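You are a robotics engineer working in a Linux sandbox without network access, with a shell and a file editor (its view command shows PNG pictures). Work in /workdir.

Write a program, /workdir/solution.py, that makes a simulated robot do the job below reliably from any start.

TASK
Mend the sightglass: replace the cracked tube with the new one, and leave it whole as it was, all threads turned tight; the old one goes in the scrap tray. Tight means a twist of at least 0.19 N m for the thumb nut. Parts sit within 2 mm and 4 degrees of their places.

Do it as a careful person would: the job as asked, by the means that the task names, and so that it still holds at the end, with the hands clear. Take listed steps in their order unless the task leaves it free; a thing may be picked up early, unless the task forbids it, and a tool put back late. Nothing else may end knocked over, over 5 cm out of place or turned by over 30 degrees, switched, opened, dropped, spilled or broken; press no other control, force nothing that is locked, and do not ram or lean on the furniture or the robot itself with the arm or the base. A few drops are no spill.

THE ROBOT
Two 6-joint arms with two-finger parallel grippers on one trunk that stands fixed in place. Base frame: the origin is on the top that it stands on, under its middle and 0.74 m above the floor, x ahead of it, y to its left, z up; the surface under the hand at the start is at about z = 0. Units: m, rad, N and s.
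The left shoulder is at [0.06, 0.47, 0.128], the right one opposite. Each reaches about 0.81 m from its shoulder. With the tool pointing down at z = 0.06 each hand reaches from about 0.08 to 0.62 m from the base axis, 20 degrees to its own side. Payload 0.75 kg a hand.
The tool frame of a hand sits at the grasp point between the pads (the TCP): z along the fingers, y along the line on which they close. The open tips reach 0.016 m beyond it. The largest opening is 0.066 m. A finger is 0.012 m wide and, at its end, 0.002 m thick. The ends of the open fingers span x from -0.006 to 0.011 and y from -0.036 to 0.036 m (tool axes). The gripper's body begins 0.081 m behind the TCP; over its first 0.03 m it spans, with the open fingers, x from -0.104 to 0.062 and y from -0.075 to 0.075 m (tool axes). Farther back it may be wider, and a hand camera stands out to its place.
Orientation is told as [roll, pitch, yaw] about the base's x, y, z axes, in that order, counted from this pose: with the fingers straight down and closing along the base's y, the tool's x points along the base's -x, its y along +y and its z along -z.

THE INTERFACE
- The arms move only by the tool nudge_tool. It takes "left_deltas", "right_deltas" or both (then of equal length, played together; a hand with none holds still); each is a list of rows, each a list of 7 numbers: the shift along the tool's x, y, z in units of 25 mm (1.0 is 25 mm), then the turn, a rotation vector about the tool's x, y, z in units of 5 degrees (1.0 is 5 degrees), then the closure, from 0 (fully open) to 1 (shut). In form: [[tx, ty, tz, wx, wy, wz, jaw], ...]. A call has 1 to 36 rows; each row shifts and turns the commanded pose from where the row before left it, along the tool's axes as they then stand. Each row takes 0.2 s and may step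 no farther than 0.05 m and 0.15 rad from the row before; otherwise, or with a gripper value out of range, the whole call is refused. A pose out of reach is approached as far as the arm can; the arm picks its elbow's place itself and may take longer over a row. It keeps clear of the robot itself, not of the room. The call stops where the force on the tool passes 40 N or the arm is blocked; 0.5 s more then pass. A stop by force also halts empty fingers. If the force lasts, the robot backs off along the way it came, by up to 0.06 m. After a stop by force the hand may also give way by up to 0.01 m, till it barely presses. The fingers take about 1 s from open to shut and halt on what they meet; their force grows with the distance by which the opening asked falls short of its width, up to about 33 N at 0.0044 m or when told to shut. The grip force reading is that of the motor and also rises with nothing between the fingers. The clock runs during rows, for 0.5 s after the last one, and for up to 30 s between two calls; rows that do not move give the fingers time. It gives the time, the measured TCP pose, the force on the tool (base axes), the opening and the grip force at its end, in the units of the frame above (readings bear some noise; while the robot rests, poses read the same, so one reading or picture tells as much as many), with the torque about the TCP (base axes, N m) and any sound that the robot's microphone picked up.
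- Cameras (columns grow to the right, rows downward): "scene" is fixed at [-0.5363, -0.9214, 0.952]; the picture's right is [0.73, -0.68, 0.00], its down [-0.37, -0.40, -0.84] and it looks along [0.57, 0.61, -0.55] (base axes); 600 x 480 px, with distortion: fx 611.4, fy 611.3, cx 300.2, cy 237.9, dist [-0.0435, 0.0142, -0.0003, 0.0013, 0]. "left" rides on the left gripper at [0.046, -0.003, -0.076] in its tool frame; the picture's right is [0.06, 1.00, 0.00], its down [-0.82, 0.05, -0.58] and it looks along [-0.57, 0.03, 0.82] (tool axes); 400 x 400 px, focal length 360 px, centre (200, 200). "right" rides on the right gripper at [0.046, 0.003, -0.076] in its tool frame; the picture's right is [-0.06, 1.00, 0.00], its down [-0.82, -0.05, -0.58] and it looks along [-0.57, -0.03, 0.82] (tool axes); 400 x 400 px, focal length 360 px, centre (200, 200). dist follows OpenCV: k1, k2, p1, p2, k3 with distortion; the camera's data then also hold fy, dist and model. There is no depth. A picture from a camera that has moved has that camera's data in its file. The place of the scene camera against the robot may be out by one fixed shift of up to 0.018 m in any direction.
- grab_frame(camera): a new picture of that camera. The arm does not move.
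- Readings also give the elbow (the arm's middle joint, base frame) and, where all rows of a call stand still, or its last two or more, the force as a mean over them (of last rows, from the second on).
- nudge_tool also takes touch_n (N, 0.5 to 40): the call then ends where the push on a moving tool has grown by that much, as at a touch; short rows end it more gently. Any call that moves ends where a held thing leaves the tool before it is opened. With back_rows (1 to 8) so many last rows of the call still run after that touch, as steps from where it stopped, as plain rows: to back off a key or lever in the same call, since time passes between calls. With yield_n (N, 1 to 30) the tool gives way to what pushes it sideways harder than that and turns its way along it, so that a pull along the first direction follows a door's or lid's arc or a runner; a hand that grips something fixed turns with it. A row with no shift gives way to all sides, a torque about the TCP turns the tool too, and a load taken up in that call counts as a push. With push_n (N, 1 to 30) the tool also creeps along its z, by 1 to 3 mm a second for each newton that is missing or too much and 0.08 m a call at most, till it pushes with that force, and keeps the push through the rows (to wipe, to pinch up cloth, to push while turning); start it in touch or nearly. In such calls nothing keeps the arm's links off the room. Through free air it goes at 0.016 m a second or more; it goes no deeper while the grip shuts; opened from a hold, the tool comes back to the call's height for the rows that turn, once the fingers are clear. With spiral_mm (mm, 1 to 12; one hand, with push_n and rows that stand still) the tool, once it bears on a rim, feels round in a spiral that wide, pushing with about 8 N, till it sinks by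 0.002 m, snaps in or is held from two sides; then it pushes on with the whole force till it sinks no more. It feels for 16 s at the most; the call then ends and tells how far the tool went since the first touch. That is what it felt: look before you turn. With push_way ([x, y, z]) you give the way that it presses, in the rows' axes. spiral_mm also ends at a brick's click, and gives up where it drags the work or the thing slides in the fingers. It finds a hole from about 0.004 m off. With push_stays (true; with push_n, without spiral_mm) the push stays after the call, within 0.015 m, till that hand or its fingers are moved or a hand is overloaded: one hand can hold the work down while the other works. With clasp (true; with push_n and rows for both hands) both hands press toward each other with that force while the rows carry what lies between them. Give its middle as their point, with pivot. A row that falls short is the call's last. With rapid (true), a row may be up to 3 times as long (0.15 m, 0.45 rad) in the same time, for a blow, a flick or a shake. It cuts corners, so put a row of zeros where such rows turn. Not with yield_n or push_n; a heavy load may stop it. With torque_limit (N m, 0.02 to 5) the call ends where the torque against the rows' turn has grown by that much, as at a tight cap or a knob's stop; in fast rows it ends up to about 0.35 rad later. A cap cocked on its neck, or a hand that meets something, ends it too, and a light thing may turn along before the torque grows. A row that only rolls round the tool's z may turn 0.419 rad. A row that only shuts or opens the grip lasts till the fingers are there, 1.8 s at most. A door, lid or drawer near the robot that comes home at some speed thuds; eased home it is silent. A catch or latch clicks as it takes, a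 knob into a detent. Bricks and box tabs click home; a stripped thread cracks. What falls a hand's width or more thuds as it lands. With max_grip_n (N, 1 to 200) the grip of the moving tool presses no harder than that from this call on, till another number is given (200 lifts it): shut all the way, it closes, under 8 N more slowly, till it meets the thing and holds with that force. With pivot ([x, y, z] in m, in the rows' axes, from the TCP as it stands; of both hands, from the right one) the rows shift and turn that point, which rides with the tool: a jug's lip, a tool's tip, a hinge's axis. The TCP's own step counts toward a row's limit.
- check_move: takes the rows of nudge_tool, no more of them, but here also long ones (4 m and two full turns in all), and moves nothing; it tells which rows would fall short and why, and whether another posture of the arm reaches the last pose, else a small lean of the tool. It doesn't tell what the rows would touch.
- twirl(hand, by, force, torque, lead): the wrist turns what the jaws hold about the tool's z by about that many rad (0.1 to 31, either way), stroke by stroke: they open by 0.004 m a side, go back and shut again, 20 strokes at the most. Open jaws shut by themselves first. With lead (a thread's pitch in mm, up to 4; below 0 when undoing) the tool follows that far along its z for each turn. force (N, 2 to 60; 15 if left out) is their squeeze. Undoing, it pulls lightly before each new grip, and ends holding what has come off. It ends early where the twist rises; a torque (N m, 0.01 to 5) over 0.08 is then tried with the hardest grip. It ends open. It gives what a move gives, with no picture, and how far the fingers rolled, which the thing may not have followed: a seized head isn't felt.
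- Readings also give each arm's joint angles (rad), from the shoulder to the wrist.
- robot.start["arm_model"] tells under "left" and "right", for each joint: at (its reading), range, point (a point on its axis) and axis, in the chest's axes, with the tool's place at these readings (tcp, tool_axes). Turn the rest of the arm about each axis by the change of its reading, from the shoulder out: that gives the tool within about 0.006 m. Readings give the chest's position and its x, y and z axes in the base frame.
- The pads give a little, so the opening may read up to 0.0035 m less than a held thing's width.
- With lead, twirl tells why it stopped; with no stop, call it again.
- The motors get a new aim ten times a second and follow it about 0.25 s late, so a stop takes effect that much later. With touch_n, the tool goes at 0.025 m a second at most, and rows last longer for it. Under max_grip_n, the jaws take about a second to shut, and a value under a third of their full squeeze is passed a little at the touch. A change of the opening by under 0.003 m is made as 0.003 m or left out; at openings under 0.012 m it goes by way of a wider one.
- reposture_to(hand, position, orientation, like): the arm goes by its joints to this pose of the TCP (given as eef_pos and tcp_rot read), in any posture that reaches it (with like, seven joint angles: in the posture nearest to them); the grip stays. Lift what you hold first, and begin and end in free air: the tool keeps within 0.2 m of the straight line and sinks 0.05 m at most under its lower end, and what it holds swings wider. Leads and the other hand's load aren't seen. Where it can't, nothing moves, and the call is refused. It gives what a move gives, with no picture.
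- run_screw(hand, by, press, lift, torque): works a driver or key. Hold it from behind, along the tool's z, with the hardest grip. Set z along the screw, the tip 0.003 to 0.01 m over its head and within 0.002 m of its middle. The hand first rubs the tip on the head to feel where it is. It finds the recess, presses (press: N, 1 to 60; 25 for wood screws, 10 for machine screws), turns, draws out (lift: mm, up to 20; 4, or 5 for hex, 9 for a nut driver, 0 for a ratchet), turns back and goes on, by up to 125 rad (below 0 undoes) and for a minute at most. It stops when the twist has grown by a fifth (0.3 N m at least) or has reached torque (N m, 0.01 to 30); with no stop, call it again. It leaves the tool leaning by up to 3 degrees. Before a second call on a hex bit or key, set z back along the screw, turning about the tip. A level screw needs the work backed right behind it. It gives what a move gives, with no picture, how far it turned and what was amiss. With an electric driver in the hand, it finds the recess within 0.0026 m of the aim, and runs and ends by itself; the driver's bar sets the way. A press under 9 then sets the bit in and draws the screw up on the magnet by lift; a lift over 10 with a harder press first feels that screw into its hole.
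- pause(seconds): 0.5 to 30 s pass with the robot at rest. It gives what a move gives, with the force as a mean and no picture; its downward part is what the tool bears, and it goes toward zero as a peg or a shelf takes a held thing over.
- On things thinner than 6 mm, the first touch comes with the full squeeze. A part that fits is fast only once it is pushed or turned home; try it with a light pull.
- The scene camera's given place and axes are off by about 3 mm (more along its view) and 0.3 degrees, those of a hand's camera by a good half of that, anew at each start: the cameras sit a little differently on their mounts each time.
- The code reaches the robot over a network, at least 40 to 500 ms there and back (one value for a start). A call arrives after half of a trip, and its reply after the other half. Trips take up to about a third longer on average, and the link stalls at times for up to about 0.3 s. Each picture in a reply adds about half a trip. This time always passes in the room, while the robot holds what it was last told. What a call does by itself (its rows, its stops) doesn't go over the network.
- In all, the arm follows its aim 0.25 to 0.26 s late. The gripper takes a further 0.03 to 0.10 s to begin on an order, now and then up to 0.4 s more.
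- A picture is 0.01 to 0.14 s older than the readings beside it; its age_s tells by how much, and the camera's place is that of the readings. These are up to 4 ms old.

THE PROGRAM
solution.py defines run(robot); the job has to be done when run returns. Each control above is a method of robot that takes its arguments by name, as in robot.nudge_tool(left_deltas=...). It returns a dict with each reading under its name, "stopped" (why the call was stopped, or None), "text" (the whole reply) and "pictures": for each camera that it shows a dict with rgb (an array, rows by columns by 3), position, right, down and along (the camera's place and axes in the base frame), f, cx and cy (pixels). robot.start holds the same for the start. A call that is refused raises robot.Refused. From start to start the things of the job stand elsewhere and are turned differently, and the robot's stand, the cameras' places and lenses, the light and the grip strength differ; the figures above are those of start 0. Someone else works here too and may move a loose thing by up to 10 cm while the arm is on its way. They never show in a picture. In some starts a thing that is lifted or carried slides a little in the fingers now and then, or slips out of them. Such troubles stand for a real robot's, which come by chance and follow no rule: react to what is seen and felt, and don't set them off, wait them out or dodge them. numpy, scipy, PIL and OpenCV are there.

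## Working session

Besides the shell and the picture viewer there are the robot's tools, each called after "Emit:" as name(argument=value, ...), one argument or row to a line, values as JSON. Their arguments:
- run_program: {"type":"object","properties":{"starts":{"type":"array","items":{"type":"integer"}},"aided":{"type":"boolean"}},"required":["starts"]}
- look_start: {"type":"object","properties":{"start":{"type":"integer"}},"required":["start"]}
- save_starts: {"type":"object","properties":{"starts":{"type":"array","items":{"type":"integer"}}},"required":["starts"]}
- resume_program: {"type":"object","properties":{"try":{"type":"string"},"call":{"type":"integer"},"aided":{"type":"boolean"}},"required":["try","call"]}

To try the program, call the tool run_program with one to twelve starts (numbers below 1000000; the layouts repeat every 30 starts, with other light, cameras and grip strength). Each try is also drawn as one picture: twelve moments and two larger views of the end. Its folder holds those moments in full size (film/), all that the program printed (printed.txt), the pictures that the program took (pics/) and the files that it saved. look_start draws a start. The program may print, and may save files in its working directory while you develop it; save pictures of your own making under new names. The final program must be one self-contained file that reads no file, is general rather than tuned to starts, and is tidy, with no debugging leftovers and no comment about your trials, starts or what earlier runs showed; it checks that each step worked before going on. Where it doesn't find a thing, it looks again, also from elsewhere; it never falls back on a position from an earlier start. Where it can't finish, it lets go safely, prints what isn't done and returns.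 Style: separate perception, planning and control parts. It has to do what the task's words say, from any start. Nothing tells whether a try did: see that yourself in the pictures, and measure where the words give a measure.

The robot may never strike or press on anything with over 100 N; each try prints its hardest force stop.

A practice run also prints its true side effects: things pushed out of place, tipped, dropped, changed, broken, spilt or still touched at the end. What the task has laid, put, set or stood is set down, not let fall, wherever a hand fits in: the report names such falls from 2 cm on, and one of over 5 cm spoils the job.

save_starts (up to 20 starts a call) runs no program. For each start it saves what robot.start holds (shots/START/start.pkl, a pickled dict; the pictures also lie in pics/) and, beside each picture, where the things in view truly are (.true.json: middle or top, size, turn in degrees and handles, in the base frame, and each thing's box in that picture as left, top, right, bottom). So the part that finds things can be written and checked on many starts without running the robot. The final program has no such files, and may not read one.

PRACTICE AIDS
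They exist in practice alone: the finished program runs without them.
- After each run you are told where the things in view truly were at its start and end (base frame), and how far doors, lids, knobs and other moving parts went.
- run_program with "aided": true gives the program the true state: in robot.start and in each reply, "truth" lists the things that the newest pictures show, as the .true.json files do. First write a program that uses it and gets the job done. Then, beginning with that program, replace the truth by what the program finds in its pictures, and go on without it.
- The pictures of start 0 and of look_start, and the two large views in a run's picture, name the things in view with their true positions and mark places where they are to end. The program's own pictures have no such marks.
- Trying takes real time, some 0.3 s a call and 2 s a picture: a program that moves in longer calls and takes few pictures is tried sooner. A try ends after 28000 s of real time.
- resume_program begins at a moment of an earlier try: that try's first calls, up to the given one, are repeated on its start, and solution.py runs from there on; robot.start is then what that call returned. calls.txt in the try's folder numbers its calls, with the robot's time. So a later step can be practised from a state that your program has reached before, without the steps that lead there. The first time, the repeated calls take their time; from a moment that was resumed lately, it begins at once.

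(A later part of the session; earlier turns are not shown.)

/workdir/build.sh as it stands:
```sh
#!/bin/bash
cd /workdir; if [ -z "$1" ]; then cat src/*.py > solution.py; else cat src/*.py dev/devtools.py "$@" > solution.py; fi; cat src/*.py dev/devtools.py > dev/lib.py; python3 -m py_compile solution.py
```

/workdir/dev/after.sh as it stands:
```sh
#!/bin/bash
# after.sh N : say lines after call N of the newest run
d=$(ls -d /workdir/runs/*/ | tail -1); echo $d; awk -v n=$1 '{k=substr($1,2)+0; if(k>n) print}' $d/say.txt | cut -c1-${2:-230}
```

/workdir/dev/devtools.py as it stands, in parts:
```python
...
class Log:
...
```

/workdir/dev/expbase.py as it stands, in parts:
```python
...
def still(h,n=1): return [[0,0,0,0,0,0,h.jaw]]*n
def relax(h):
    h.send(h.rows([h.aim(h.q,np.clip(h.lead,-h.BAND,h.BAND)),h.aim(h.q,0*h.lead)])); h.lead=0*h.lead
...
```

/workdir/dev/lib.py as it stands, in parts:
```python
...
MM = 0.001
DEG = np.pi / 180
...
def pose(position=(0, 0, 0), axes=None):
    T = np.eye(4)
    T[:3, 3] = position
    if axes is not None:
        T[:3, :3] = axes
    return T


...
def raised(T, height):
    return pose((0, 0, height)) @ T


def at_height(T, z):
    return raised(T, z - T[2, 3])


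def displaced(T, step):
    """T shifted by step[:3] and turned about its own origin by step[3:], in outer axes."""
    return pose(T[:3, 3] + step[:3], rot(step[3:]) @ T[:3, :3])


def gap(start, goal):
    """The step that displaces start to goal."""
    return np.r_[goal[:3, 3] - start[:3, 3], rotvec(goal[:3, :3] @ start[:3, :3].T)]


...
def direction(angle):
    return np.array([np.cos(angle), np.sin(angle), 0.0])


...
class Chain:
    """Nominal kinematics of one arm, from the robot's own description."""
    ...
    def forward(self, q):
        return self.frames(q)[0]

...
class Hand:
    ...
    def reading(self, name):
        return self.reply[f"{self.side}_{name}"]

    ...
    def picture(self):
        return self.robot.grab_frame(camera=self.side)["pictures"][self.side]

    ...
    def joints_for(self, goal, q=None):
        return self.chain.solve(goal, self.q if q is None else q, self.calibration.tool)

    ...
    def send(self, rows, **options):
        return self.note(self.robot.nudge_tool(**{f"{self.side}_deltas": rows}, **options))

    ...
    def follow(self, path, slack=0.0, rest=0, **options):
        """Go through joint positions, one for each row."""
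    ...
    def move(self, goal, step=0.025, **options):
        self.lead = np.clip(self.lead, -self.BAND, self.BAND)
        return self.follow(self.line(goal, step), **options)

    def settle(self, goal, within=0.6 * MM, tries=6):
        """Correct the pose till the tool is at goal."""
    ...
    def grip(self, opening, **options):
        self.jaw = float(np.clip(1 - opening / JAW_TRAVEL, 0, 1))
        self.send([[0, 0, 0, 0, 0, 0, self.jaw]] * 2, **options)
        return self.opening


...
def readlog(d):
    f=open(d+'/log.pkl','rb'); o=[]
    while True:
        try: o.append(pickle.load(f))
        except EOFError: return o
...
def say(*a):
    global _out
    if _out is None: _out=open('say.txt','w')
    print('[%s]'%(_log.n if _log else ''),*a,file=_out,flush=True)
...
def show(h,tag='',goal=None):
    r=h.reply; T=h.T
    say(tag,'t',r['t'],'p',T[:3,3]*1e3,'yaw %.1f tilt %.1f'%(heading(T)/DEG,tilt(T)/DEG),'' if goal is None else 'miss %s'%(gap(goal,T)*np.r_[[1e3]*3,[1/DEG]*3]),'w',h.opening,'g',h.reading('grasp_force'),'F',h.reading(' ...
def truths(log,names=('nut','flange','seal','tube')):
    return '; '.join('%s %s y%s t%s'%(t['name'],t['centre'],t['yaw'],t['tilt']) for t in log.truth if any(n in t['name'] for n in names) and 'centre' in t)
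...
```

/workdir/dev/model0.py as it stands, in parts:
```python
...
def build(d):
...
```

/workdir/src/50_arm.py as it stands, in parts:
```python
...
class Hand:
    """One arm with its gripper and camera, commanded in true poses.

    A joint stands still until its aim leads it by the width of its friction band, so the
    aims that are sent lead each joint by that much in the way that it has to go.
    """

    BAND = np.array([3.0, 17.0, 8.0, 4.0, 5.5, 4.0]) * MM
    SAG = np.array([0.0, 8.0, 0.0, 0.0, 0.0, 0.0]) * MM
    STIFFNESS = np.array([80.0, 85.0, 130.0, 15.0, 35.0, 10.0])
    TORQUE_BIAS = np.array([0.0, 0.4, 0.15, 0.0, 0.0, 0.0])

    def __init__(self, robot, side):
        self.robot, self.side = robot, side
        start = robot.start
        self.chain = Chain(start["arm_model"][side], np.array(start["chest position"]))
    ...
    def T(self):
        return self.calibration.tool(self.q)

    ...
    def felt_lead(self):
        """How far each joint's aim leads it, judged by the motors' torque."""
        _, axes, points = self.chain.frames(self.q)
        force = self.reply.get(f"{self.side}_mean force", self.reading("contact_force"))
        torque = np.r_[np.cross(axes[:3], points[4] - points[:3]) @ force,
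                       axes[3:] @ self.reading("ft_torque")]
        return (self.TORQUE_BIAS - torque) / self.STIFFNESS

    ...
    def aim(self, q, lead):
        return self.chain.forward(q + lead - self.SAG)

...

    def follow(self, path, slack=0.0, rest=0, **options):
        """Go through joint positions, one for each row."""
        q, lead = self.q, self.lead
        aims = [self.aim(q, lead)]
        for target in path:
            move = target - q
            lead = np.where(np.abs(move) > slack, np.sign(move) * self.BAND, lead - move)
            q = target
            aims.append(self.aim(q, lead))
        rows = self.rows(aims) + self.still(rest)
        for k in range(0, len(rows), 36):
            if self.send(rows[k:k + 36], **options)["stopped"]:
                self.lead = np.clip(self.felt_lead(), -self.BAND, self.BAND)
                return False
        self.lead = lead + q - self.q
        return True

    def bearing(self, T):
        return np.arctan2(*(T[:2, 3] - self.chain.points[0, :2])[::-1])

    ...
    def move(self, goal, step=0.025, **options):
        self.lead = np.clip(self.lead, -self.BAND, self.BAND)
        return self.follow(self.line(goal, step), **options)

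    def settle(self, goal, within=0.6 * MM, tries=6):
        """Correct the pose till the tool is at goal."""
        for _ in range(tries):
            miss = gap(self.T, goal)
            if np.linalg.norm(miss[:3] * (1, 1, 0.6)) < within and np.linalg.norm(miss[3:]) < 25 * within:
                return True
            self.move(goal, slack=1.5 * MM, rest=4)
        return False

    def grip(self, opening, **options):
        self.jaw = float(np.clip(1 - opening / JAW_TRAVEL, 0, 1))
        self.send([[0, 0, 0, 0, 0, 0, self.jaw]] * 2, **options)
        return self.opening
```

View /tmp/m.png

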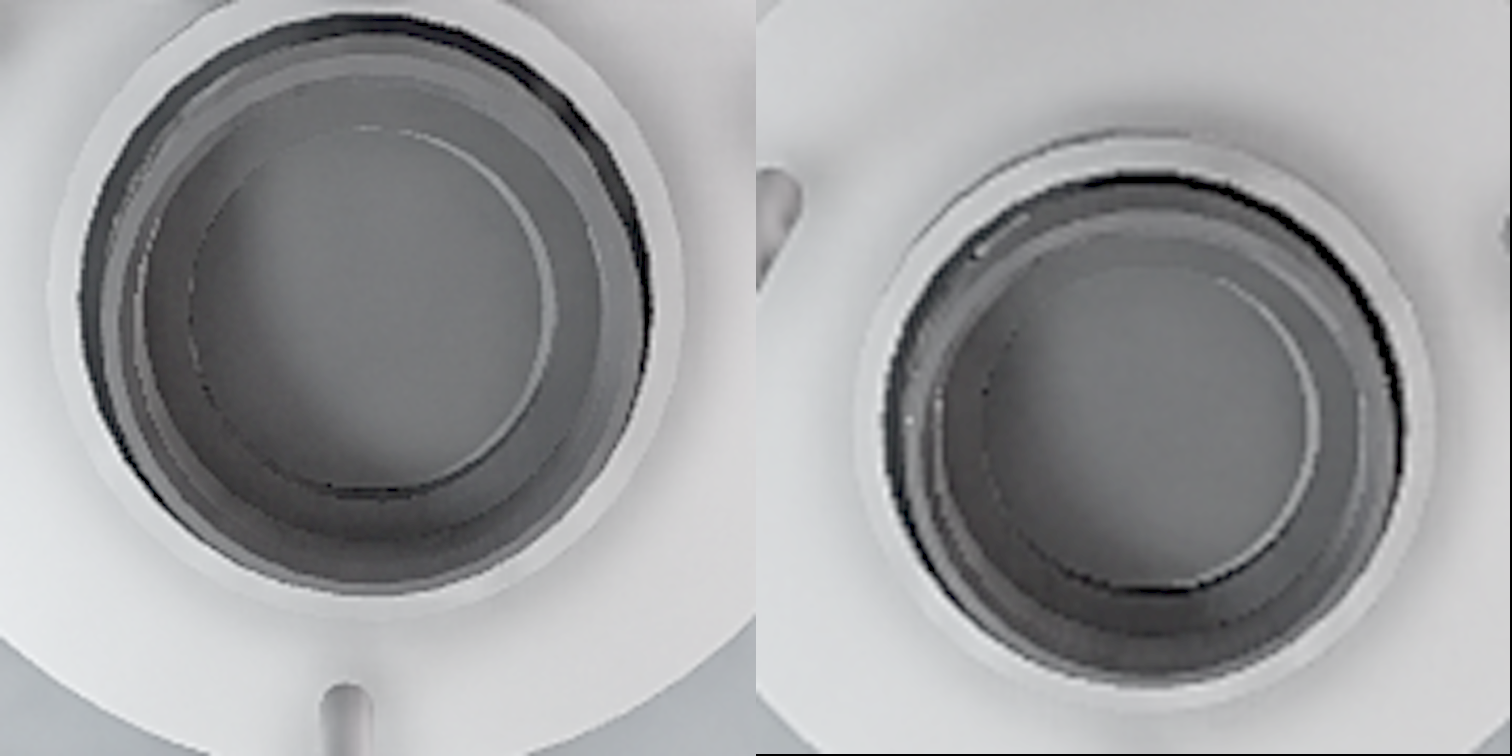

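```bash
cd /workdir; cat > dev/exp5.py <<'EOF'
    def tr(): return truths(robot,['seal','cracked']).replace('rubber ','').replace('cracked ','')
    def cone(T0,z0,z1,n,amp,piv):
        path=[];q=h.q
        for k in range(1,n+1):
            a=k*np.pi/2; P=raised(T0@pose((0,0,piv)),z0+(z1-z0)*k/n)
            P=displaced(P,np.r_[0,0,0,amp*direction(a)*(k<n)])@pose((0,0,-piv)); q=h.joints_for(P,q); path.append(q)
        h.follow(path,rest=2)
    if MODE=='straight':
        h.grip(0.047); h.send(still(h,5)); show(h,'grip',G); T0=h.T; h.picture()
        for z in (2,4,4,4,6,8,10,12,14):
            h.move(raised(T0,z*MM),step=0.0005,rest=6,slack=0.001); say(gap(T0,h.T)*1e3,h.opening,h.reading('grasp_force'),h.reply['stopped'],tr())
    if MODE=='cone':
        h.grip(0.047); h.send(still(h,5)); show(h,'grip',G); T0=h.T; h.picture()
        for z in (0,3,6,9,12):
            cone(T0,z*MM,(z+3)*MM,9,2*DEG,0.014); say(gap(T0,h.T)*1e3,h.opening,h.reading('grasp_force'),h.reply['stopped'],tr())
    if MODE=='wall':
        h.move(raised(G,0.02)); W=at_height(G@pose((0.0033*-1,0.0215,0)),0.1495)
        h.grip(0.022); h.move(raised(W,0.015),rest=2); h.settle(raised(W,0.012)); h.move(W,step=0.003,rest=3); h.settle(W); relax(h)
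        h.grip(0); show(h,'grip',W); T0=h.T; h.picture(); say(tr())
        for z in (2,4,4,4,6,8,10,12,14):
            h.move(raised(T0,z*MM),step=0.0005,rest=6,slack=0.001); say(gap(T0,h.T)*1e3,h.opening,h.reading('grasp_force'),h.reply['stopped'],tr())
    if MODE=='vee':
        T0=raised(G,-0.03); h.move(T0,step=0.005,rest=3); h.settle(T0); h.grip(0.047); h.picture()
        for z in (5,10,15,20,25,30,35,40):
            h.move(raised(T0,z*MM),step=0.001,rest=4,slack=0.001); say(gap(T0,h.T)*1e3,h.opening,h.reading('grasp_force'),h.reply['stopped'],tr())
    h.picture()
REPLAY=('012_start2',224)
EOF
cat > dev/mode.sh <<'EOF'
#!/bin/bash
cd /workdir; m=$1; shift; echo "MODE='$m'" > /tmp/mode.py; ./build.sh "$@" /tmp/mode.py
EOF
chmod +x dev/mode.sh; dev/mode.sh straight dev/expbase.py dev/pre224.py dev/exp5.py
```

```text
(no output)
```

Emit:
resume_program(
  try="012_start2",
  call=224,
  aided=true,
)

```text
start 2: the program ran to its end; ended at 477 s after 13 calls; force stops 0; side effects: sg seal is still touched; picture: runs/015_start2/film.png
truly, at the start (base frame, m): new tube middle [0.177, 0.252, 0.038], turned 138.0 degrees; top flange middle [0.17, 0.11, 0.152], turned -90.0 degrees; thumb nut middle [0.214, 0.11, 0.164], turned -90.0 degrees; thumb nut middle [0.148, 0.148, 0.164], turned -90.0 degrees; thumb nut middle [0.148, 0.072, 0.164], turned -90.0 degrees; cracked tube middle [0.17, 0.11, 0.099], turned -90.0 degrees; scrap tray top [0.119, -0.193, 0.004], turned -103.0 degrees; leaflet middle [0.454, 0.189, 0.133], turned -87.0 degrees
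truly, at the end (base frame, m): rubber seal middle [0.17, 0.109, 0.064], turned -90.0 degrees; new tube middle [0.177, 0.252, 0.038], turned 138.0 degrees; rubber seal middle [0.169, 0.112, 0.142], turned -90.0 degrees; top flange middle [0.246, 0.375, 0.017], turned -149.0 degrees; thumb nut middle [0.058, 0.253, 0.018], turned -150.0 degrees; thumb nut middle [0.066, 0.302, 0.018], turned -142.0 degrees; thumb nut middle [0.106, 0.331, 0.018], turned -139.0 degrees; cracked tube middle [0.169, 0.111, 0.104], turned -90.0 degrees; scrap tray top [0.119, -0.193, 0.004], turned -103.0 degrees; leaflet middle [0.454, 0.189, 0.133], turned -87.0 degrees; can bell middle [-0.1, 0.09, 0.015], turned -77.0 degrees; scrap tray middle [0.119, -0.193, 0.02], turned -103.0 degrees
```

```bash
cd /workdir; dev/after.sh 224; dev/mode.sh cone dev/expbase.py dev/pre224.py dev/exp5.py
```

```text
/workdir/runs/015_start2/
[226] grip t 446.4 p [160.35 107.87 148.63] yaw -60.2 tilt 0.1 miss [ 0.18  0.25  0.63  0.06 -0.06 -0.03] w 0.0493 g 16.1 F [-0.2, -0.2, 0.1] T [-0.23, -0.13, 0.0]  
[228] [-0.41  1.2   0.22  5.29  1.08 -0.15] 0.0493 15.8 None seal [0.17, 0.11, 0.063] y-90.0 t0; seal [0.17, 0.112, 0.135] y-90.0 t180; tube [0.17, 0.11, 0.099] y-90.0 t1
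[229] [-0.32  0.2   1.72  2.41  1.73 -2.3 ] 0.0469 6.8 stopped in row 5 (left hand): the held thing left the tool; the commanded pose is now the measured one seal [0.17, 0.11, 0.063] y-90.0 t0; seal [0.17, 0.111, 0.136] y-90.0 t17
[230] [-0.32  0.2   1.72  2.41  1.73 -2.3 ] 0.0469 7.1 None seal [0.17, 0.11, 0.063] y-90.0 t0; seal [0.17, 0.111, 0.136] y-90.0 t179; tube [0.17, 0.11, 0.099] y-90.0 t0
[231] [-0.42  0.09  1.84  2.18  3.96 -0.4 ] 0.0469 6.9 None seal [0.17, 0.11, 0.063] y-90.0 t0; seal [0.17, 0.111, 0.136] y-90.0 t179; tube [0.17, 0.11, 0.099] y-90.0 t0
[232] [-0.73  2.01  1.83 11.06  1.37 -2.45] 0.0469 7.4 None seal [0.17, 0.11, 0.063] y-90.0 t0; seal [0.169, 0.112, 0.136] y-90.0 t179; tube [0.17, 0.111, 0.099] y-90.0 t1
[233] [-0.14 -0.85  6.2   3.75 -2.07 -4.7 ] 0.0465 6.5 None seal [0.17, 0.108, 0.064] y-90.0 t0; seal [0.17, 0.109, 0.141] y-90.0 t178; tube [0.17, 0.108, 0.103] y-90.0 t2
[234] [ 0.05 -1.35  6.9   0.94 -1.45 -4.75] 0.0465 7.0 None seal [0.17, 0.108, 0.064] y-90.0 t2; seal [0.17, 0.109, 0.141] y-90.0 t178; tube [0.17, 0.108, 0.104] y-90.0 t1
[235] [-0.57  1.44  7.15 15.37  2.05 -5.19] 0.0465 6.1 None seal [0.17, 0.109, 0.064] y-90.0 t0; seal [0.169, 0.112, 0.142] y-90.0 t179; tube [0.169, 0.111, 0.104] y-90.0 t1
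[236] [-0.77  1.54  7.25 15.39  2.05 -5.19] 0.0465 6.1 None seal [0.17, 0.109, 0.064] y-90.0 t0; seal [0.169, 0.112, 0.142] y-90.0 t179; tube [0.169, 0.111, 0.104] y-90.0 t1
```

Emit:
resume_program(
  try="012_start2",
  call=224,
  aided=true,
)

```text
start 2: the program ran to its end; ended at 460 s after 9 calls; force stops 0; side effects: sg seal is still touched; picture: runs/016_start2/film.png
truly, at the start (base frame, m): new tube middle [0.177, 0.252, 0.038], turned 138.0 degrees; top flange middle [0.17, 0.11, 0.152], turned -90.0 degrees; thumb nut middle [0.214, 0.11, 0.164], turned -90.0 degrees; thumb nut middle [0.148, 0.148, 0.164], turned -90.0 degrees; thumb nut middle [0.148, 0.072, 0.164], turned -90.0 degrees; cracked tube middle [0.17, 0.11, 0.099], turned -90.0 degrees; scrap tray top [0.119, -0.193, 0.004], turned -103.0 degrees; leaflet middle [0.454, 0.189, 0.133], turned -87.0 degrees
truly, at the end (base frame, m): rubber seal middle [0.17, 0.11, 0.064], turned -87.0 degrees; new tube middle [0.177, 0.252, 0.038], turned 138.0 degrees; rubber seal middle [0.169, 0.111, 0.142], turned -90.0 degrees; top flange middle [0.246, 0.375, 0.017], turned -149.0 degrees; thumb nut middle [0.058, 0.253, 0.018], turned -150.0 degrees; thumb nut middle [0.066, 0.302, 0.018], turned -142.0 degrees; thumb nut middle [0.106, 0.331, 0.018], turned -139.0 degrees; cracked tube middle [0.169, 0.11, 0.104], turned -90.0 degrees; scrap tray top [0.119, -0.193, 0.004], turned -103.0 degrees; leaflet middle [0.454, 0.189, 0.133], turned -87.0 degrees; can bell middle [-0.1, 0.09, 0.015], turned -77.0 degrees; scrap tray middle [0.119, -0.193, 0.02], turned -103.0 degrees
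```

```bash
cd /workdir; dev/after.sh 224; dev/mode.sh wall dev/expbase.py dev/pre224.py dev/exp5.py
```

```text
/workdir/runs/016_start2/
[226] grip t 446.3 p [160.35 107.87 148.63] yaw -60.2 tilt 0.1 miss [ 0.18  0.25  0.63  0.06 -0.06 -0.03] w 0.0493 g 16.1 F [-0.2, -0.2, 0.1] T [-0.22, -0.13, 0.0]  
[228] [ 1.    1.7   1.83  0.77 29.   -0.14] 0.0469 7.0 stopped in row 6 (left hand): the held thing left the tool; the commanded pose is now the measured one seal [0.169, 0.111, 0.063] y-89.0 t0; seal [0.171, 0.112, 0.136] y-90.0 
[229] [-0.81 -0.18  2.11  1.76  1.14  0.69] 0.0473 3.8 None seal [0.169, 0.111, 0.063] y-90.0 t0; seal [0.169, 0.111, 0.136] y-90.0 t178; tube [0.169, 0.111, 0.099] y-89.0 t0
[230] [-0.33 -1.17  4.72  1.7   1.22  0.37] 0.0469 3.6 None seal [0.169, 0.111, 0.064] y-90.0 t0; seal [0.17, 0.11, 0.138] y-90.0 t179; tube [0.169, 0.11, 0.101] y-90.0 t1
[231] [-0.56  1.23  7.61 -1.16  1.88  0.16] 0.0469 3.3 None seal [0.17, 0.112, 0.064] y-90.0 t0; seal [0.17, 0.112, 0.14] y-90.0 t180; tube [0.169, 0.112, 0.102] y-90.0 t1
[232] [-0.88 -0.04 10.82  3.89  1.64 -0.32] 0.0469 2.5 None seal [0.17, 0.11, 0.064] y-87.0 t0; seal [0.169, 0.111, 0.142] y-90.0 t179; tube [0.169, 0.11, 0.104] y-90.0 t1
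```

Emit:
resume_program(
  try="012_start2",
  call=224,
  aided=true,
)

```text
start 2: the program ran to its end; ended at 501 s after 28 calls; force stops 0; side effects: sg seal is still touched; picture: runs/017_start2/film.png
truly, at the start (base frame, m): new tube middle [0.177, 0.252, 0.038], turned 138.0 degrees; top flange middle [0.17, 0.11, 0.152], turned -90.0 degrees; thumb nut middle [0.214, 0.11, 0.164], turned -90.0 degrees; thumb nut middle [0.148, 0.148, 0.164], turned -90.0 degrees; thumb nut middle [0.148, 0.072, 0.164], turned -90.0 degrees; cracked tube middle [0.17, 0.11, 0.099], turned -90.0 degrees; scrap tray top [0.119, -0.193, 0.004], turned -103.0 degrees; leaflet middle [0.454, 0.189, 0.133], turned -87.0 degrees
truly, at the end (base frame, m): rubber seal middle [0.171, 0.111, 0.064], turned -92.0 degrees; new tube middle [0.177, 0.252, 0.038], turned 138.0 degrees; rubber seal middle [0.171, 0.111, 0.147], turned -92.0 degrees; top flange middle [0.246, 0.375, 0.017], turned -149.0 degrees; thumb nut middle [0.058, 0.253, 0.018], turned -150.0 degrees; thumb nut middle [0.066, 0.302, 0.018], turned -142.0 degrees; thumb nut middle [0.106, 0.331, 0.018], turned -139.0 degrees; cracked tube middle [0.171, 0.111, 0.099], turned -92.0 degrees; scrap tray top [0.119, -0.193, 0.004], turned -103.0 degrees; leaflet middle [0.454, 0.189, 0.133], turned -87.0 degrees; can bell middle [-0.1, 0.09, 0.015], turned -77.0 degrees; scrap tray middle [0.119, -0.193, 0.02], turned -103.0 degrees
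```

```bash
cd /workdir; dev/after.sh 224; dev/mode.sh vee dev/expbase.py dev/pre224.py dev/exp5.py
```

```text
/workdir/runs/017_start2/
[241] grip t 469.4 p [180.75 115.43 150.21] yaw -60.6 tilt 0.2 miss [ 0.3  -0.03  0.71 -0.18 -0.08 -0.43] w 0.007 g 32.9 F [-0.1, 1.0, 0.8] T [-0.14, 0.0, 0.0]  
[242] seal [0.171, 0.111, 0.064] y-92.0 t0; seal [0.17, 0.111, 0.135] y-92.0 t179; tube [0.171, 0.111, 0.099] y-92.0 t0
[243] [-0.72  1.71  0.62  9.77  1.54 -0.29] 0.007 32.6 None seal [0.171, 0.111, 0.064] y-92.0 t1; seal [0.17, 0.113, 0.136] y-92.0 t179; tube [0.171, 0.112, 0.099] y-92.0 t1
[244] [-0.62  1.61  0.93  9.76  1.55 -0.33] 0.007 32.8 None seal [0.171, 0.111, 0.064] y-92.0 t1; seal [0.17, 0.113, 0.136] y-92.0 t179; tube [0.171, 0.112, 0.099] y-92.0 t1
[245] [-0.62  1.61  1.13  9.76  1.55 -0.35] 0.007 33.0 None seal [0.171, 0.111, 0.064] y-92.0 t1; seal [0.17, 0.113, 0.136] y-92.0 t178; tube [0.171, 0.112, 0.099] y-92.0 t1
[246] [-0.42  1.6   1.13  9.73  1.56 -0.35] 0.007 32.9 None seal [0.171, 0.111, 0.064] y-92.0 t1; seal [0.17, 0.113, 0.136] y-92.0 t178; tube [0.171, 0.112, 0.099] y-92.0 t1
[247] [-0.33  1.6   1.23  9.72  1.57 -0.36] 0.007 32.9 None seal [0.171, 0.111, 0.064] y-92.0 t1; seal [0.17, 0.113, 0.137] y-92.0 t178; tube [0.171, 0.112, 0.099] y-92.0 t1
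[248] [ 1.05 -3.16  8.08 -9.3  -2.14 -0.72] 0.007 33.3 None seal [0.171, 0.111, 0.064] y-92.0 t0; seal [0.172, 0.107, 0.144] y-92.0 t178; tube [0.171, 0.111, 0.099] y-92.0 t0
[249] [ 0.02 -0.38  8.95  5.73  4.08 -1.28] 0.007 32.8 None seal [0.171, 0.111, 0.064] y-92.0 t0; seal [0.17, 0.111, 0.144] y-92.0 t178; tube [0.171, 0.111, 0.099] y-92.0 t0
[250] [ 0.11 -0.17 10.63  3.16  2.48 -2.34] 0.007 33.5 None seal [0.171, 0.111, 0.064] y-92.0 t0; seal [0.171, 0.111, 0.146] y-92.0 t178; tube [0.171, 0.111, 0.099] y-92.0 t0
[251] [ 0.11 -0.16 11.42  1.52  1.4  -1.34] 0.007 33.2 None seal [0.171, 0.111, 0.064] y-92.0 t0; seal [0.171, 0.111, 0.147] y-92.0 t178; tube [0.171, 0.111, 0.099] y-92.0 t0
```

Emit:
resume_program(
  try="012_start2",
  call=224,
  aided=true,
)

```text
start 2: the program ran to its end; ended at 480 s after 18 calls; force stops 1, the hardest at 40 N; side effects: sg seal is still touched; picture: runs/018_start2/film.png
truly, at the start (base frame, m): new tube middle [0.177, 0.252, 0.038], turned 138.0 degrees; top flange middle [0.17, 0.11, 0.152], turned -90.0 degrees; thumb nut middle [0.214, 0.11, 0.164], turned -90.0 degrees; thumb nut middle [0.148, 0.148, 0.164], turned -90.0 degrees; thumb nut middle [0.148, 0.072, 0.164], turned -90.0 degrees; cracked tube middle [0.17, 0.11, 0.099], turned -90.0 degrees; scrap tray top [0.119, -0.193, 0.004], turned -103.0 degrees; leaflet middle [0.454, 0.189, 0.133], turned -87.0 degrees
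truly, at the end (base frame, m): rubber seal middle [0.17, 0.11, 0.064], turned -91.0 degrees; new tube middle [0.177, 0.252, 0.038], turned 138.0 degrees; rubber seal middle [0.171, 0.112, 0.161], turned -90.0 degrees; top flange middle [0.246, 0.375, 0.017], turned -149.0 degrees; thumb nut middle [0.058, 0.253, 0.018], turned -150.0 degrees; thumb nut middle [0.066, 0.302, 0.018], turned -142.0 degrees; thumb nut middle [0.106, 0.331, 0.018], turned -139.0 degrees; cracked tube middle [0.17, 0.11, 0.099], turned -91.0 degrees; scrap tray top [0.119, -0.193, 0.004], turned -103.0 degrees; leaflet middle [0.454, 0.189, 0.133], turned -87.0 degrees; can bell middle [-0.1, 0.09, 0.015], turned -77.0 degrees; scrap tray middle [0.119, -0.193, 0.02], turned -103.0 degrees
```

```bash
cd /workdir; dev/after.sh 224
```

```text
/workdir/runs/018_start2/
[234] [0.49 3.01 4.15 7.89 1.13 9.11] 0.0493 7.7 None seal [0.17, 0.11, 0.063] y-90.0 t0; seal [0.17, 0.11, 0.134] y-90.0 t180; tube [0.17, 0.11, 0.099] y-90.0 t0
[235] [ 0.54  3.7   4.91 22.77  3.94  6.55] 0.0479 3.8 None seal [0.17, 0.11, 0.063] y-90.0 t0; seal [0.171, 0.11, 0.134] y-90.0 t180; tube [0.17, 0.11, 0.099] y-90.0 t0
[236] [ 0.02  1.63  8.72 18.69  4.92  8.17] 0.0473 1.7 None seal [0.17, 0.11, 0.063] y-90.0 t0; seal [0.171, 0.11, 0.134] y-90.0 t180; tube [0.17, 0.11, 0.099] y-90.0 t0
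[237] [  2.19  -3.88  21.86 -17.88  -6.8    5.86] 0.0473 0.7 None seal [0.17, 0.11, 0.063] y-90.0 t0; seal [0.171, 0.108, 0.139] y-90.0 t178; tube [0.17, 0.11, 0.099] y-90.0 t1
[238] [  2.95  -4.93  27.7  -23.11 -12.5  -17.43] 0.0473 0.2 None seal [0.17, 0.11, 0.063] y-90.0 t0; seal [0.172, 0.108, 0.144] y-92.0 t178; tube [0.17, 0.11, 0.099] y-90.0 t0
[239] [  3.08   0.43  29.87  -1.2   -7.74 -16.13] 0.0473 0.4 None seal [0.17, 0.11, 0.064] y-91.0 t1; seal [0.172, 0.113, 0.147] y-92.0 t180; tube [0.17, 0.111, 0.099] y-91.0 t1
[240] [  3.32  -3.73  39.88 -12.65  -5.83  -3.2 ] 0.0473 0.6 None seal [0.17, 0.11, 0.064] y-91.0 t0; seal [0.172, 0.109, 0.157] y-91.0 t179; tube [0.17, 0.11, 0.099] y-91.0 t0
[241] [  2.41  -1.31  43.86 -15.77  -5.96   8.49] 0.0473 0.6 None seal [0.17, 0.11, 0.064] y-91.0 t0; seal [0.171, 0.112, 0.161] y-90.0 t179; tube [0.17, 0.11, 0.099] y-91.0 t0
```

```bash
cd /workdir; cat >> dev/devtools.py <<'EOF'
class _P(pickle.Pickler):
    def persistent_id(s,o):
        if isinstance(o,Log): return ('robot',)
        if isinstance(o,type) and globals().get(o.__name__) is o and o.__module__==Log.__module__: return ('g',o.__name__)
        if isinstance(o,(Shape,)) or type(o).__name__=='Kind':
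            for n,v in list(globals().items()):
                if v is o: return ('g',n)
class _U(pickle.Unpickler):
    def persistent_load(s,p): return s.robot if p[0]=='robot' else globals()[p[1]]
def checkpoint(robot,state,tag=''):
    _P(open('ck_%d.pkl'%robot.n,'wb')).dump((robot.start,state)); say('CHECKPOINT',robot.n,tag)
def restore(robot,run,n):
    u=_U(open('/workdir/runs/%s/ck_%d.pkl'%(run,n),'rb')); u.robot=robot; start,state=u.load()
    if robot is not None: robot.start=start; robot.n=n
    return state
EOF
cat > /tmp/e.py <<'EOF'
    checkpoint(robot,dict(h=h,S=S,G=G))
REPLAY=('012_start2',224)
EOF
./build.sh dev/expbase.py dev/pre224.py /tmp/e.py
```

```text
(no output)
```

Emit:
resume_program(
  try="012_start2",
  call=224,
  aided=true,
)

```text
start 2: the program ran to its end; ended at 441 s after 0 calls; force stops 0; side effects: none; picture: runs/019_start2/film.png
truly, at the start (base frame, m): new tube middle [0.177, 0.252, 0.038], turned 138.0 degrees; top flange middle [0.17, 0.11, 0.152], turned -90.0 degrees; thumb nut middle [0.214, 0.11, 0.164], turned -90.0 degrees; thumb nut middle [0.148, 0.148, 0.164], turned -90.0 degrees; thumb nut middle [0.148, 0.072, 0.164], turned -90.0 degrees; cracked tube middle [0.17, 0.11, 0.099], turned -90.0 degrees; scrap tray top [0.119, -0.193, 0.004], turned -103.0 degrees; leaflet middle [0.454, 0.189, 0.133], turned -87.0 degrees
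truly, at the end (base frame, m): rubber seal middle [0.17, 0.11, 0.063], turned -90.0 degrees; new tube middle [0.177, 0.252, 0.038], turned 138.0 degrees; rubber seal middle [0.17, 0.11, 0.134], turned -90.0 degrees; top flange middle [0.246, 0.375, 0.017], turned -149.0 degrees; thumb nut middle [0.058, 0.253, 0.018], turned -150.0 degrees; thumb nut middle [0.066, 0.302, 0.018], turned -142.0 degrees; thumb nut middle [0.106, 0.331, 0.018], turned -139.0 degrees; cracked tube middle [0.17, 0.11, 0.099], turned -90.0 degrees; scrap tray top [0.119, -0.193, 0.004], turned -103.0 degrees; leaflet middle [0.454, 0.189, 0.133], turned -87.0 degrees; can bell middle [-0.1, 0.09, 0.015], turned -77.0 degrees; scrap tray middle [0.119, -0.193, 0.02], turned -103.0 degrees
```

```bash
cd /workdir; dev/after.sh 223; cat > /tmp/a.py <<'EOF'
import sys,pickle; sys.path.insert(0,'dev')
from lib import *
for r in ('009_start2','009_start0'):
    D=pickle.load(open(f'runs/{r}/fr.pkl','rb')); L=readlog('runs/'+r)
    A=np.array([d[0] for d in D])*1e3;Q=np.array([d[1] for d in D])*1e3
    Q2=np.array([np.array(l[2]['left_joint angles'])[[0,1,3,4,5,6]] for l in L[2:]])*1e3
    print('ik - read',(Q-Q2).mean(0),(Q-Q2).std(0))
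    for name,QQ in (('ik',Q),('read',Q2)):
      out=[]
      for j in range(6):
        best=[]
        for b in np.arange(0,22,.5):
            q=A[0,j]-b; P=[]
            for a in A[:,j]: q=np.clip(q,a-b,a+b); P.append(q)
            e=np.diff(QQ[:,j]-P); e=e[np.r_[0:100]]; best.append((e.std(),b))
        out.append('b %.1f sd %.2f'%min(best)[::-1])
      print(name,out)
print(L[50][2]['text'])
EOF
python3 /tmp/a.py
```

```text
/workdir/runs/019_start2/
[224] down t 441.0 p [160.75 107.37 148.42] yaw -60.2 tilt 0.1 miss [ 0.59 -0.25  0.42 -0.04 -0.12 -0.03] w 0.0661 g 0.0 F [2.0, -3.4, 0.6] T [0.07, 0.09, -0.02]  
[224] CHECKPOINT 224 
ik - read [ 0.37 -0.15  0.38  0.13 -0.12  0.72] [0.68 0.76 0.94 0.84 0.99 0.85]
ik ['b 2.0 sd 1.10', 'b 17.5 sd 1.94', 'b 6.5 sd 2.54', 'b 2.0 sd 2.05', 'b 4.0 sd 2.49', 'b 4.0 sd 3.17']
read ['b 2.5 sd 1.19', 'b 17.5 sd 1.86', 'b 6.0 sd 2.25', 'b 2.0 sd 2.21', 'b 4.0 sd 2.27', 'b 3.5 sd 3.23']
ik - read [-0.53 -0.33  1.07 -0.04 -0.64 -0.52] [0.77 0.87 0.98 0.82 1.01 0.82]
ik ['b 2.0 sd 1.35', 'b 18.0 sd 1.94', 'b 7.0 sd 2.17', 'b 3.0 sd 2.01', 'b 5.0 sd 2.37', 'b 4.5 sd 2.71']
read ['b 3.0 sd 1.49', 'b 18.0 sd 1.86', 'b 7.0 sd 2.25', 'b 3.0 sd 2.24', 'b 4.5 sd 2.22', 'b 4.5 sd 2.79']
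t: 41.7
left_eef_pos: [0.1672, 0.1086, 0.2307]
left_tcp_rot: [0.026, 0.052, -0.801]
left_contact_force: [1.1, 0.2, -1.0]
left_ft_torque: [-0.23, -0.15, 0.04]
left_width: 0.0661
left_grasp_force: 0.1
left_joint angles: [1.281, 0.099, 0.0, 1.442, 0.002, 1.662, 0.48]
left_elbow: [0.085, 0.385, 0.421]
right_eef_pos: [0.3007, -0.4701, 0.3263]
right_tcp_rot: [-0.002, 0.005, 0.002]
right_contact_force: [-0.5, 1.4, -0.2]
right_ft_torque: [-0.04, 0.05, -0.02]
right_width: 0.0661
right_grasp_force: 0.0
right_joint angles: [0.0, -0.337, 0.0, 1.585, -0.002, 1.901, -0.002]
right_elbow: [0.017, -0.4701, 0.431]
left joints allow a turn about the tool's z of: [3.491, -2.443]
chest position: [-0.0001, -0.0002, 0.1282]
chest axes: [[1.0, 0.0, 0.0], [0.0, 1.0, 0.0], [0.0, 0.0, 1.0]]
```

```bash
cd /workdir; cat > /tmp/a.py <<'EOF'
import sys,pickle; sys.path.insert(0,'dev')
from lib import *
for r in ('009_start2','009_start0'):
    D=pickle.load(open(f'runs/{r}/fr.pkl','rb')); L=readlog('runs/'+r)
    ch=Chain(L[0][2]['arm_model']['left'],np.array(L[0][2]['chest position']))
    A=np.array([d[0] for d in D]);Q=np.array([d[1] for d in D])
    b=np.array([2.5,17.5,6.5,2.5,4.5,4])*1e-3; q=A[0]-b; E=[]
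    for a,qq in zip(A,Q):
        q=np.clip(q,a-b,a+b); E.append(gap(ch.forward(q-[0,-.0165,0,0,0,0]),ch.forward(qq))*1e3)
    E=np.array(E)
    for sl in (slice(3,22),slice(36,44),slice(58,66),slice(66,86),slice(89,105)):
        e=E[sl]; print(sl,'diff sd',np.diff(e,axis=0).std(0),'lag2',(e[2:]-e[:-2]).std(0),'lag5',(e[5:]-e[:-5]).std(0))
EOF
python3 /tmp/a.py
```

```text
slice(3, 22, None) diff sd [0.41 0.53 0.85 4.2  1.88 2.5 ] lag2 [0.45 0.55 0.69 4.03 1.91 3.36] lag5 [0.53 0.7  0.77 5.39 2.62 3.53]
slice(36, 44, None) diff sd [0.41 0.35 0.62 1.77 2.26 2.65] lag2 [0.38 0.42 0.72 2.01 2.41 4.08] lag5 [0.13 0.32 0.65 1.86 1.62 0.87]
slice(58, 66, None) diff sd [0.35 0.5  0.78 3.16 1.95 2.59] lag2 [0.23 0.9  1.13 4.81 2.12 3.1 ] lag5 [0.22 0.5  0.81 3.99 2.41 3.85]
slice(66, 86, None) diff sd [0.37 0.52 0.64 3.04 2.95 4.51] lag2 [0.52 0.57 0.74 3.11 2.57 4.55] lag5 [0.43 0.71 0.75 3.11 2.63 4.16]
slice(89, 105, None) diff sd [0.98 0.68 1.04 3.99 2.54 4.14] lag2 [1.68 0.91 1.58 6.44 3.5  5.13] lag5 [2.11 1.56 1.52 9.84 4.54 6.82]
slice(3, 22, None) diff sd [0.39 0.42 0.62 4.47 1.99 2.91] lag2 [0.53 0.47 0.7  5.27 2.48 4.11] lag5 [0.63 0.5  0.5  4.16 2.08 3.57]
slice(36, 44, None) diff sd [0.61 0.31 0.83 4.02 2.17 2.83] lag2 [0.91 0.28 1.14 6.14 2.41 3.87] lag5 [0.7  0.11 0.35 3.66 0.72 0.29]
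slice(58, 66, None) diff sd [0.47 0.36 0.21 1.72 0.45 1.75] lag2 [0.47 0.27 0.37 1.9  0.58 2.31] lag5 [0.45 0.26 0.22 1.26 0.34 0.04]
slice(66, 86, None) diff sd [0.21 0.44 0.48 3.04 2.55 4.23] lag2 [0.3  0.56 0.51 2.12 1.63 3.49] lag5 [0.28 0.62 0.51 2.47 2.43 3.32]
slice(89, 105, None) diff sd [0.47 0.61 0.64 2.41 1.95 2.13] lag2 [0.67 0.6  0.96 3.   2.48 2.66] lag5 [0.75 0.75 0.94 3.93 3.73 2.6 ]
```

```bash
cd /workdir; python3 - <<'EOF'
s=open('src/50_arm.py').read()
old=s[s.index("    def follow(self"):s.index("    def bearing(self")]
new='''    def follow(self, path, rest=0, **options):
        """Go through joint positions, one for each row; False if the move was stopped."""
        q, lead = self.q, np.clip(self.lead, -self.BAND, self.BAND)
        needed = np.abs(np.array(path) - q).max(0) > self.SLACK
        aims = [self.aim(q, lead)]
        for target in path:
            lead = np.where(needed, np.sign(target - q) * self.BAND, lead - (target - q))
            q = target
            aims.append(self.aim(q, lead))
        rows = self.rows(aims) + self.still(rest)
        for k in range(0, len(rows), 36):
            if self.send(rows[k:k + 36], **options)["stopped"]:
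                self.lead = np.zeros(6) if "measured one" in self.reply["stopped"] else self.felt_lead()
                return False
        self.lead = lead + q - self.q
        return True

'''
s=s.replace(old,new)
s=s.replace("BAND = np.array([3.0, 17.0, 8.0, 4.0, 5.5, 4.0]) * MM","BAND = np.array([2.5, 17.0, 6.5, 2.5, 4.5, 4.0]) * MM\n    SLACK = np.array([0.6, 1.5, 1.0, 2.0, 2.0, 3.0]) * MM")
s=s.replace("""        self.lead = np.clip(self.lead, -self.BAND, self.BAND)
        return self.follow""","        return self.follow")
s=s.replace("self.move(goal, slack=1.5 * MM, rest=4)","self.move(goal, rest=3)")
s=s.replace('''    def grip(self''','''    def descend(self, goal, within=0.6 * MM):
        """Come down on goal in stages, so that the joints keep their way while they correct."""
        for height in (14 * MM, 7 * MM, 3 * MM):
            if self.T[2, 3] > goal[2, 3] + height + 1 * MM:
                self.move(raised(goal, height), step=0.008, rest=2)
        self.move(goal, rest=3)
        for _ in range(5):
            miss = gap(self.T, goal)
            if np.linalg.norm(miss[:2]) < within and abs(miss[2]) < 1.2 * MM:
                return True
            self.move(at_height(goal, self.T[2, 3]) if abs(miss[2]) < 1.2 * MM else goal, rest=3)
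        return False

    def grip(self''')
open('src/50_arm.py','w').write(s)
EOF
grep -n "stopped in row" runs/011_start2/say.txt | head -2 | cut -c200-; cat > dev/exp6.py <<'EOF'
def run(robot):
    global _log
    robot=_log=Log(robot); st=restore(robot,'019_start2',224); h,S,G=st['h'],st['S'],st['G']
    def tr(): return truths(robot,['seal','cracked']).replace('rubber ','').replace('cracked ','')
    def rep(tag,T0): say(tag,gap(T0,h.T)*1e3,h.opening,h.reading('contact_force'),(h.reply['stopped'] or '')[:20],tr())
    h.move(raised(G,0.03)); W=at_height(G@pose((0.0033*-1,0.0215,0)),0.1495)
    h.grip(0.022); h.move(raised(W,0.025)); h.descend(W); rep('down',W); h.grip(0); T0=h.T; h.picture()
    for z in (3,6,9,12):
        h.move(raised(T0,z*MM),step=0.001,rest=2); rep('up',T0)
    h.picture(); checkpoint(robot,dict(h=h,S=S,T0=T0))
    for dx,dy in ((0,0),(1,0),(0,1),(-1,0),(0,-1),(2,0),(0,2),(-2,0),(0,-2)):
        P=pose((dx*MM,dy*MM,0))@T0
        h.move(raised(P,0.022)); h.descend(raised(P,0.012),0.4*MM); rep('over %d %d'%(dx,dy),T0)
        h.move(raised(P,-0.002),step=0.001,touch_n=6); rep('  touch',T0)
        h.move(raised(T0,0.013),step=0.002); rep('  out',T0)
EOF
./build.sh dev/expbase.py dev/exp6.py
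```

```text
 force on the tool changed by as much as was asked; the commanded pose now lies on the row's line, as far along as the tool got ["stopped in row 9 (left hand): the force on the tool changed by as much as was asked; the commanded pose now lies on the row's line, as far along as the tool got"]
force on the tool changed by as much as was asked; the commanded pose now lies on the row's line, as far along as the tool got ["stopped in row 9 (left hand): the force on the tool changed by as much as was asked; the commanded pose now lies on the row's line, as far along as the tool got"]
```

Emit:
resume_program(
  try="012_start2",
  call=224,
  aided=true,
)

```text
start 2: the program ran to its end; ended at 573 s after 94 calls; force stops 0; side effects: sg seal is still touched; picture: runs/020_start2/film.png
truly, at the start (base frame, m): new tube middle [0.177, 0.252, 0.038], turned 138.0 degrees; top flange middle [0.17, 0.11, 0.152], turned -90.0 degrees; thumb nut middle [0.214, 0.11, 0.164], turned -90.0 degrees; thumb nut middle [0.148, 0.148, 0.164], turned -90.0 degrees; thumb nut middle [0.148, 0.072, 0.164], turned -90.0 degrees; cracked tube middle [0.17, 0.11, 0.099], turned -90.0 degrees; scrap tray top [0.119, -0.193, 0.004], turned -103.0 degrees; leaflet middle [0.454, 0.189, 0.133], turned -87.0 degrees
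truly, at the end (base frame, m): rubber seal middle [0.17, 0.111, 0.064], turned -92.0 degrees; new tube middle [0.177, 0.252, 0.038], turned 138.0 degrees; rubber seal middle [0.169, 0.111, 0.147], turned -92.0 degrees; top flange middle [0.246, 0.375, 0.017], turned -149.0 degrees; thumb nut middle [0.058, 0.253, 0.018], turned -150.0 degrees; thumb nut middle [0.066, 0.302, 0.018], turned -142.0 degrees; thumb nut middle [0.106, 0.331, 0.018], turned -139.0 degrees; cracked tube middle [0.17, 0.111, 0.099], turned -92.0 degrees; scrap tray top [0.119, -0.193, 0.004], turned -103.0 degrees; leaflet middle [0.454, 0.189, 0.133], turned -87.0 degrees; can bell middle [-0.1, 0.09, 0.015], turned -77.0 degrees; scrap tray middle [0.119, -0.193, 0.02], turned -103.0 degrees
```

```bash
cd /workdir; dev/after.sh 224 260 | sed 's/y-9[0-9].0//g'
```

```text
/workdir/runs/020_start2/
[233] down [-0.18 -0.12 -1.09  1.47 -2.4   1.58] 0.0217 [0.9, 0.7, -5.5]  seal [0.17, 0.11, 0.063]  t0; seal [0.17, 0.11, 0.134]  t180; tube [0.17, 0.11, 0.099]  t0
[236] up [-0.13  0.4   2.52  3.85  1.45 -0.4 ] 0.007 [-0.7, -1.1, -5.7]  seal [0.17, 0.111, 0.063]  t0; seal [0.17, 0.111, 0.137]  t179; tube [0.17, 0.111, 0.099]  t0
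[237] up [-0.05  0.31  5.03  5.47  2.64 -0.76] 0.007 [0.2, -0.8, -6.2]  seal [0.17, 0.111, 0.064]  t0; seal [0.17, 0.111, 0.14]  t179; tube [0.17, 0.111, 0.099]  t0
[238] up [-0.28  0.75 11.38 -1.78 -0.81 -1.14] 0.007 [1.2, -4.4, -2.8]  seal [0.17, 0.111, 0.064]  t0; seal [0.17, 0.111, 0.146]  t179; tube [0.17, 0.111, 0.099]  t0
[239] up [-0.1   0.84 12.7  -0.16  0.34 -1.37] 0.007 [-2.6, 8.7, -2.9]  seal [0.17, 0.111, 0.064]  t0; seal [0.17, 0.111, 0.148]  t179; tube [0.17, 0.111, 0.099]  t0
[240] CHECKPOINT 240 
[247] over 0 0 [-0.09 -0.16 11.21 -0.69  1.15 -1.26] 0.007 [-1.6, 6.0, -2.3]  seal [0.17, 0.111, 0.064]  t0; seal [0.17, 0.11, 0.146]  t179; tube [0.17, 0.111, 0.099]  t0
[248]   touch [-0.54 -0.06  5.41  3.54  0.14 -2.66] 0.007 [-1.0, 3.6, -2.3] stopped in row 10 (l seal [0.17, 0.111, 0.064]  t1; seal [0.169, 0.11, 0.141]  t179; tube [0.17, 0.111, 0.099]  t1
[249]   out [-0.9   0.75 10.76 14.31  3.85 -3.63] 0.007 [0.4, -0.6, -6.2]  seal [0.17, 0.111, 0.063]  t0; seal [0.169, 0.111, 0.146]  t179; tube [0.17, 0.111, 0.099]  t0
[253] over 1 0 [ 0.71  0.14 12.19 -1.71 -0.81  2.74] 0.007 [1.4, -1.1, 4.4]  seal [0.17, 0.111, 0.063]  t0; seal [0.171, 0.111, 0.148]  t179; tube [0.17, 0.111, 0.099]  t0
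[254]   touch [ 0.76  0.5   4.89 -1.92 -0.92 -3.44] 0.007 [-1.6, 1.7, -0.5] stopped in row 12 (l seal [0.17, 0.111, 0.064]  t0; seal [0.171, 0.111, 0.14]  t178; tube [0.17, 0.111, 0.099]  t0
[255]   out [ 0.08 -0.05 14.73  7.52  1.73  3.15] 0.007 [0.2, 1.6, -6.0]  seal [0.17, 0.111, 0.064]  t0; seal [0.17, 0.11, 0.15]  t178; tube [0.17, 0.111, 0.099]  t0
[259] over 0 1 [-0.19  1.05 12.8   0.12  0.28  5.62] 0.007 [1.0, -0.3, 5.0]  seal [0.17, 0.111, 0.064]  t0; seal [0.17, 0.111, 0.148]  t178; tube [0.17, 0.111, 0.099]  t0
[260]   touch [-0.14  1.61  4.8   2.14  0.4  -0.53] 0.007 [0.0, 2.7, -1.1] stopped in row 12 (l seal [0.17, 0.111, 0.064]  t0; seal [0.17, 0.112, 0.14]  t178; tube [0.17, 0.112, 0.099]  t0
[261]   out [-0.71  1.05 13.44  9.12  2.81  0.26] 0.007 [0.5, 0.9, -5.8]  seal [0.17, 0.111, 0.064]  t0; seal [0.169, 0.112, 0.149]  t178; tube [0.17, 0.111, 0.099]  t0
[265] over -1 0 [-1.08  0.05 12.6  -4.74  2.    0.65] 0.007 [0.7, -1.1, 3.8]  seal [0.17, 0.111, 0.064]  t0; seal [0.169, 0.11, 0.148]  t178; tube [0.17, 0.111, 0.099]  t0
[266]   touch [-0.74  0.84  5.38  0.93 -1.51 -5.51] 0.007 [-0.1, 3.3, -2.7] stopped in row 10 (l seal [0.17, 0.111, 0.064]  t0; seal [0.169, 0.111, 0.141]  t178; tube [0.17, 0.112, 0.099]  t0
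[267]   out [-0.62  2.13 13.07 12.53  6.44 -2.9 ] 0.007 [-2.2, 3.0, -5.2]  seal [0.17, 0.111, 0.064]  t0; seal [0.169, 0.113, 0.149]  t178; tube [0.17, 0.111, 0.099]  t0
[276] over 0 -1 [-0.29 -1.93 12.51 -0.18  0.35 -4.43] 0.007 [0.4, -0.2, 3.1]  seal [0.17, 0.111, 0.064]  t0; seal [0.17, 0.109, 0.148]  t178; tube [0.17, 0.111, 0.099]  t0
[277]   touch [ 0.64 -1.87  7.8  -1.88 -0.85 -3.83] 0.007 [-1.2, 2.7, -2.4] stopped in row 8 (le seal [0.17, 0.111, 0.064]  t0; seal [0.171, 0.109, 0.143]  t178; tube [0.17, 0.112, 0.099]  t1
[278]   out [-0.4   1.13 10.48 16.23  4.95  5.32] 0.007 [-0.6, -0.4, -5.5]  seal [0.17, 0.111, 0.064]  t0; seal [0.17, 0.112, 0.146]  t178; tube [0.17, 0.111, 0.099]  t0
[287] over 2 0 [ 2.   -1.19 11.71 -4.02  0.41 -3.27] 0.007 [-1.1, 3.0, -0.3]  seal [0.17, 0.111, 0.064]  t0; seal [0.172, 0.109, 0.147]  t177; tube [0.17, 0.111, 0.099]  t0
[288]   touch [ 2.52 -0.43  6.92  1.29  1.38 -1.87] 0.007 [-1.5, 5.8, -3.9] stopped in row 8 (le seal [0.17, 0.111, 0.064]  t0; seal [0.172, 0.11, 0.143]  t177; tube [0.17, 0.111, 0.099]  t0
[289]   out [ 0.39  1.41 10.57 12.52  4.98  5.4 ] 0.007 [0.0, 0.0, -6.4]  seal [0.17, 0.111, 0.064]  t0; seal [0.17, 0.112, 0.146]  t177; tube [0.17, 0.111, 0.099]  t0
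[298] over 0 2 [-0.39  2.26 13.77 -1.06 -1.64  3.66] 0.007 [-2.0, 0.3, -4.8]  seal [0.17, 0.111, 0.064]  t0; seal [0.17, 0.112, 0.15]  t177; tube [0.17, 0.111, 0.099]  t0
[299]   touch [0.85 2.88 4.89 0.05 0.1  6.54] 0.007 [0.0, 3.7, -0.1] stopped in row 13 (l seal [0.17, 0.111, 0.064]  t0; seal [0.171, 0.113, 0.141]  t177; tube [0.17, 0.112, 0.099]  t0
[300]   out [-0.01  1.24 14.02  3.8   1.74  1.36] 0.007 [-2.3, 8.8, -3.8]  seal [0.17, 0.111, 0.064]  t0; seal [0.17, 0.112, 0.15]  t177; tube [0.17, 0.111, 0.099]  t0
[305] over -2 0 [-1.87 -0.03 11.51 -1.09  1.95 -1.3 ] 0.007 [-0.4, -1.9, 4.3]  seal [0.17, 0.111, 0.064]  t0; seal [0.168, 0.111, 0.148]  t177; tube [0.17, 0.111, 0.099]  t0
[306]   touch [-1.75  0.36  7.9   0.15  0.16  1.16] 0.007 [-0.5, 2.3, -1.3] stopped in row 6 (le seal [0.17, 0.111, 0.064]  t0; seal [0.168, 0.111, 0.144]  t177; tube [0.17, 0.112, 0.099]  t0
[307]   out [-0.7   1.54 12.44  7.22  3.9   2.38] 0.007 [-2.4, 6.3, -4.4]  seal [0.17, 0.111, 0.064]  t0; seal [0.169, 0.112, 0.148]  t177; tube [0.17, 0.111, 0.099]  t0
[316] over 0 -2 [ 0.52 -2.14 11.19 -3.47 -1.9  -2.13] 0.007 [4.2, -10.1, 1.9]  seal [0.17, 0.111, 0.064]  t0; seal [0.17, 0.108, 0.147]  t176; tube [0.17, 0.111, 0.099]  t0
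[317]   touch [-0.65 -2.14  7.89 -5.53 -0.81 -7.77] 0.007 [-1.1, 3.5, -2.5] stopped in row 7 (le seal [0.17, 0.111, 0.064]  t0; seal [0.169, 0.108, 0.144]  t176; tube [0.17, 0.112, 0.099]  t1
[318]   out [-1.39  0.85 10.96 11.63  4.41 -1.6 ] 0.007 [-1.1, -0.1, -5.7]  seal [0.17, 0.111, 0.064]  t0; seal [0.168, 0.111, 0.147]  t176; tube [0.17, 0.111, 0.099]  t0
```

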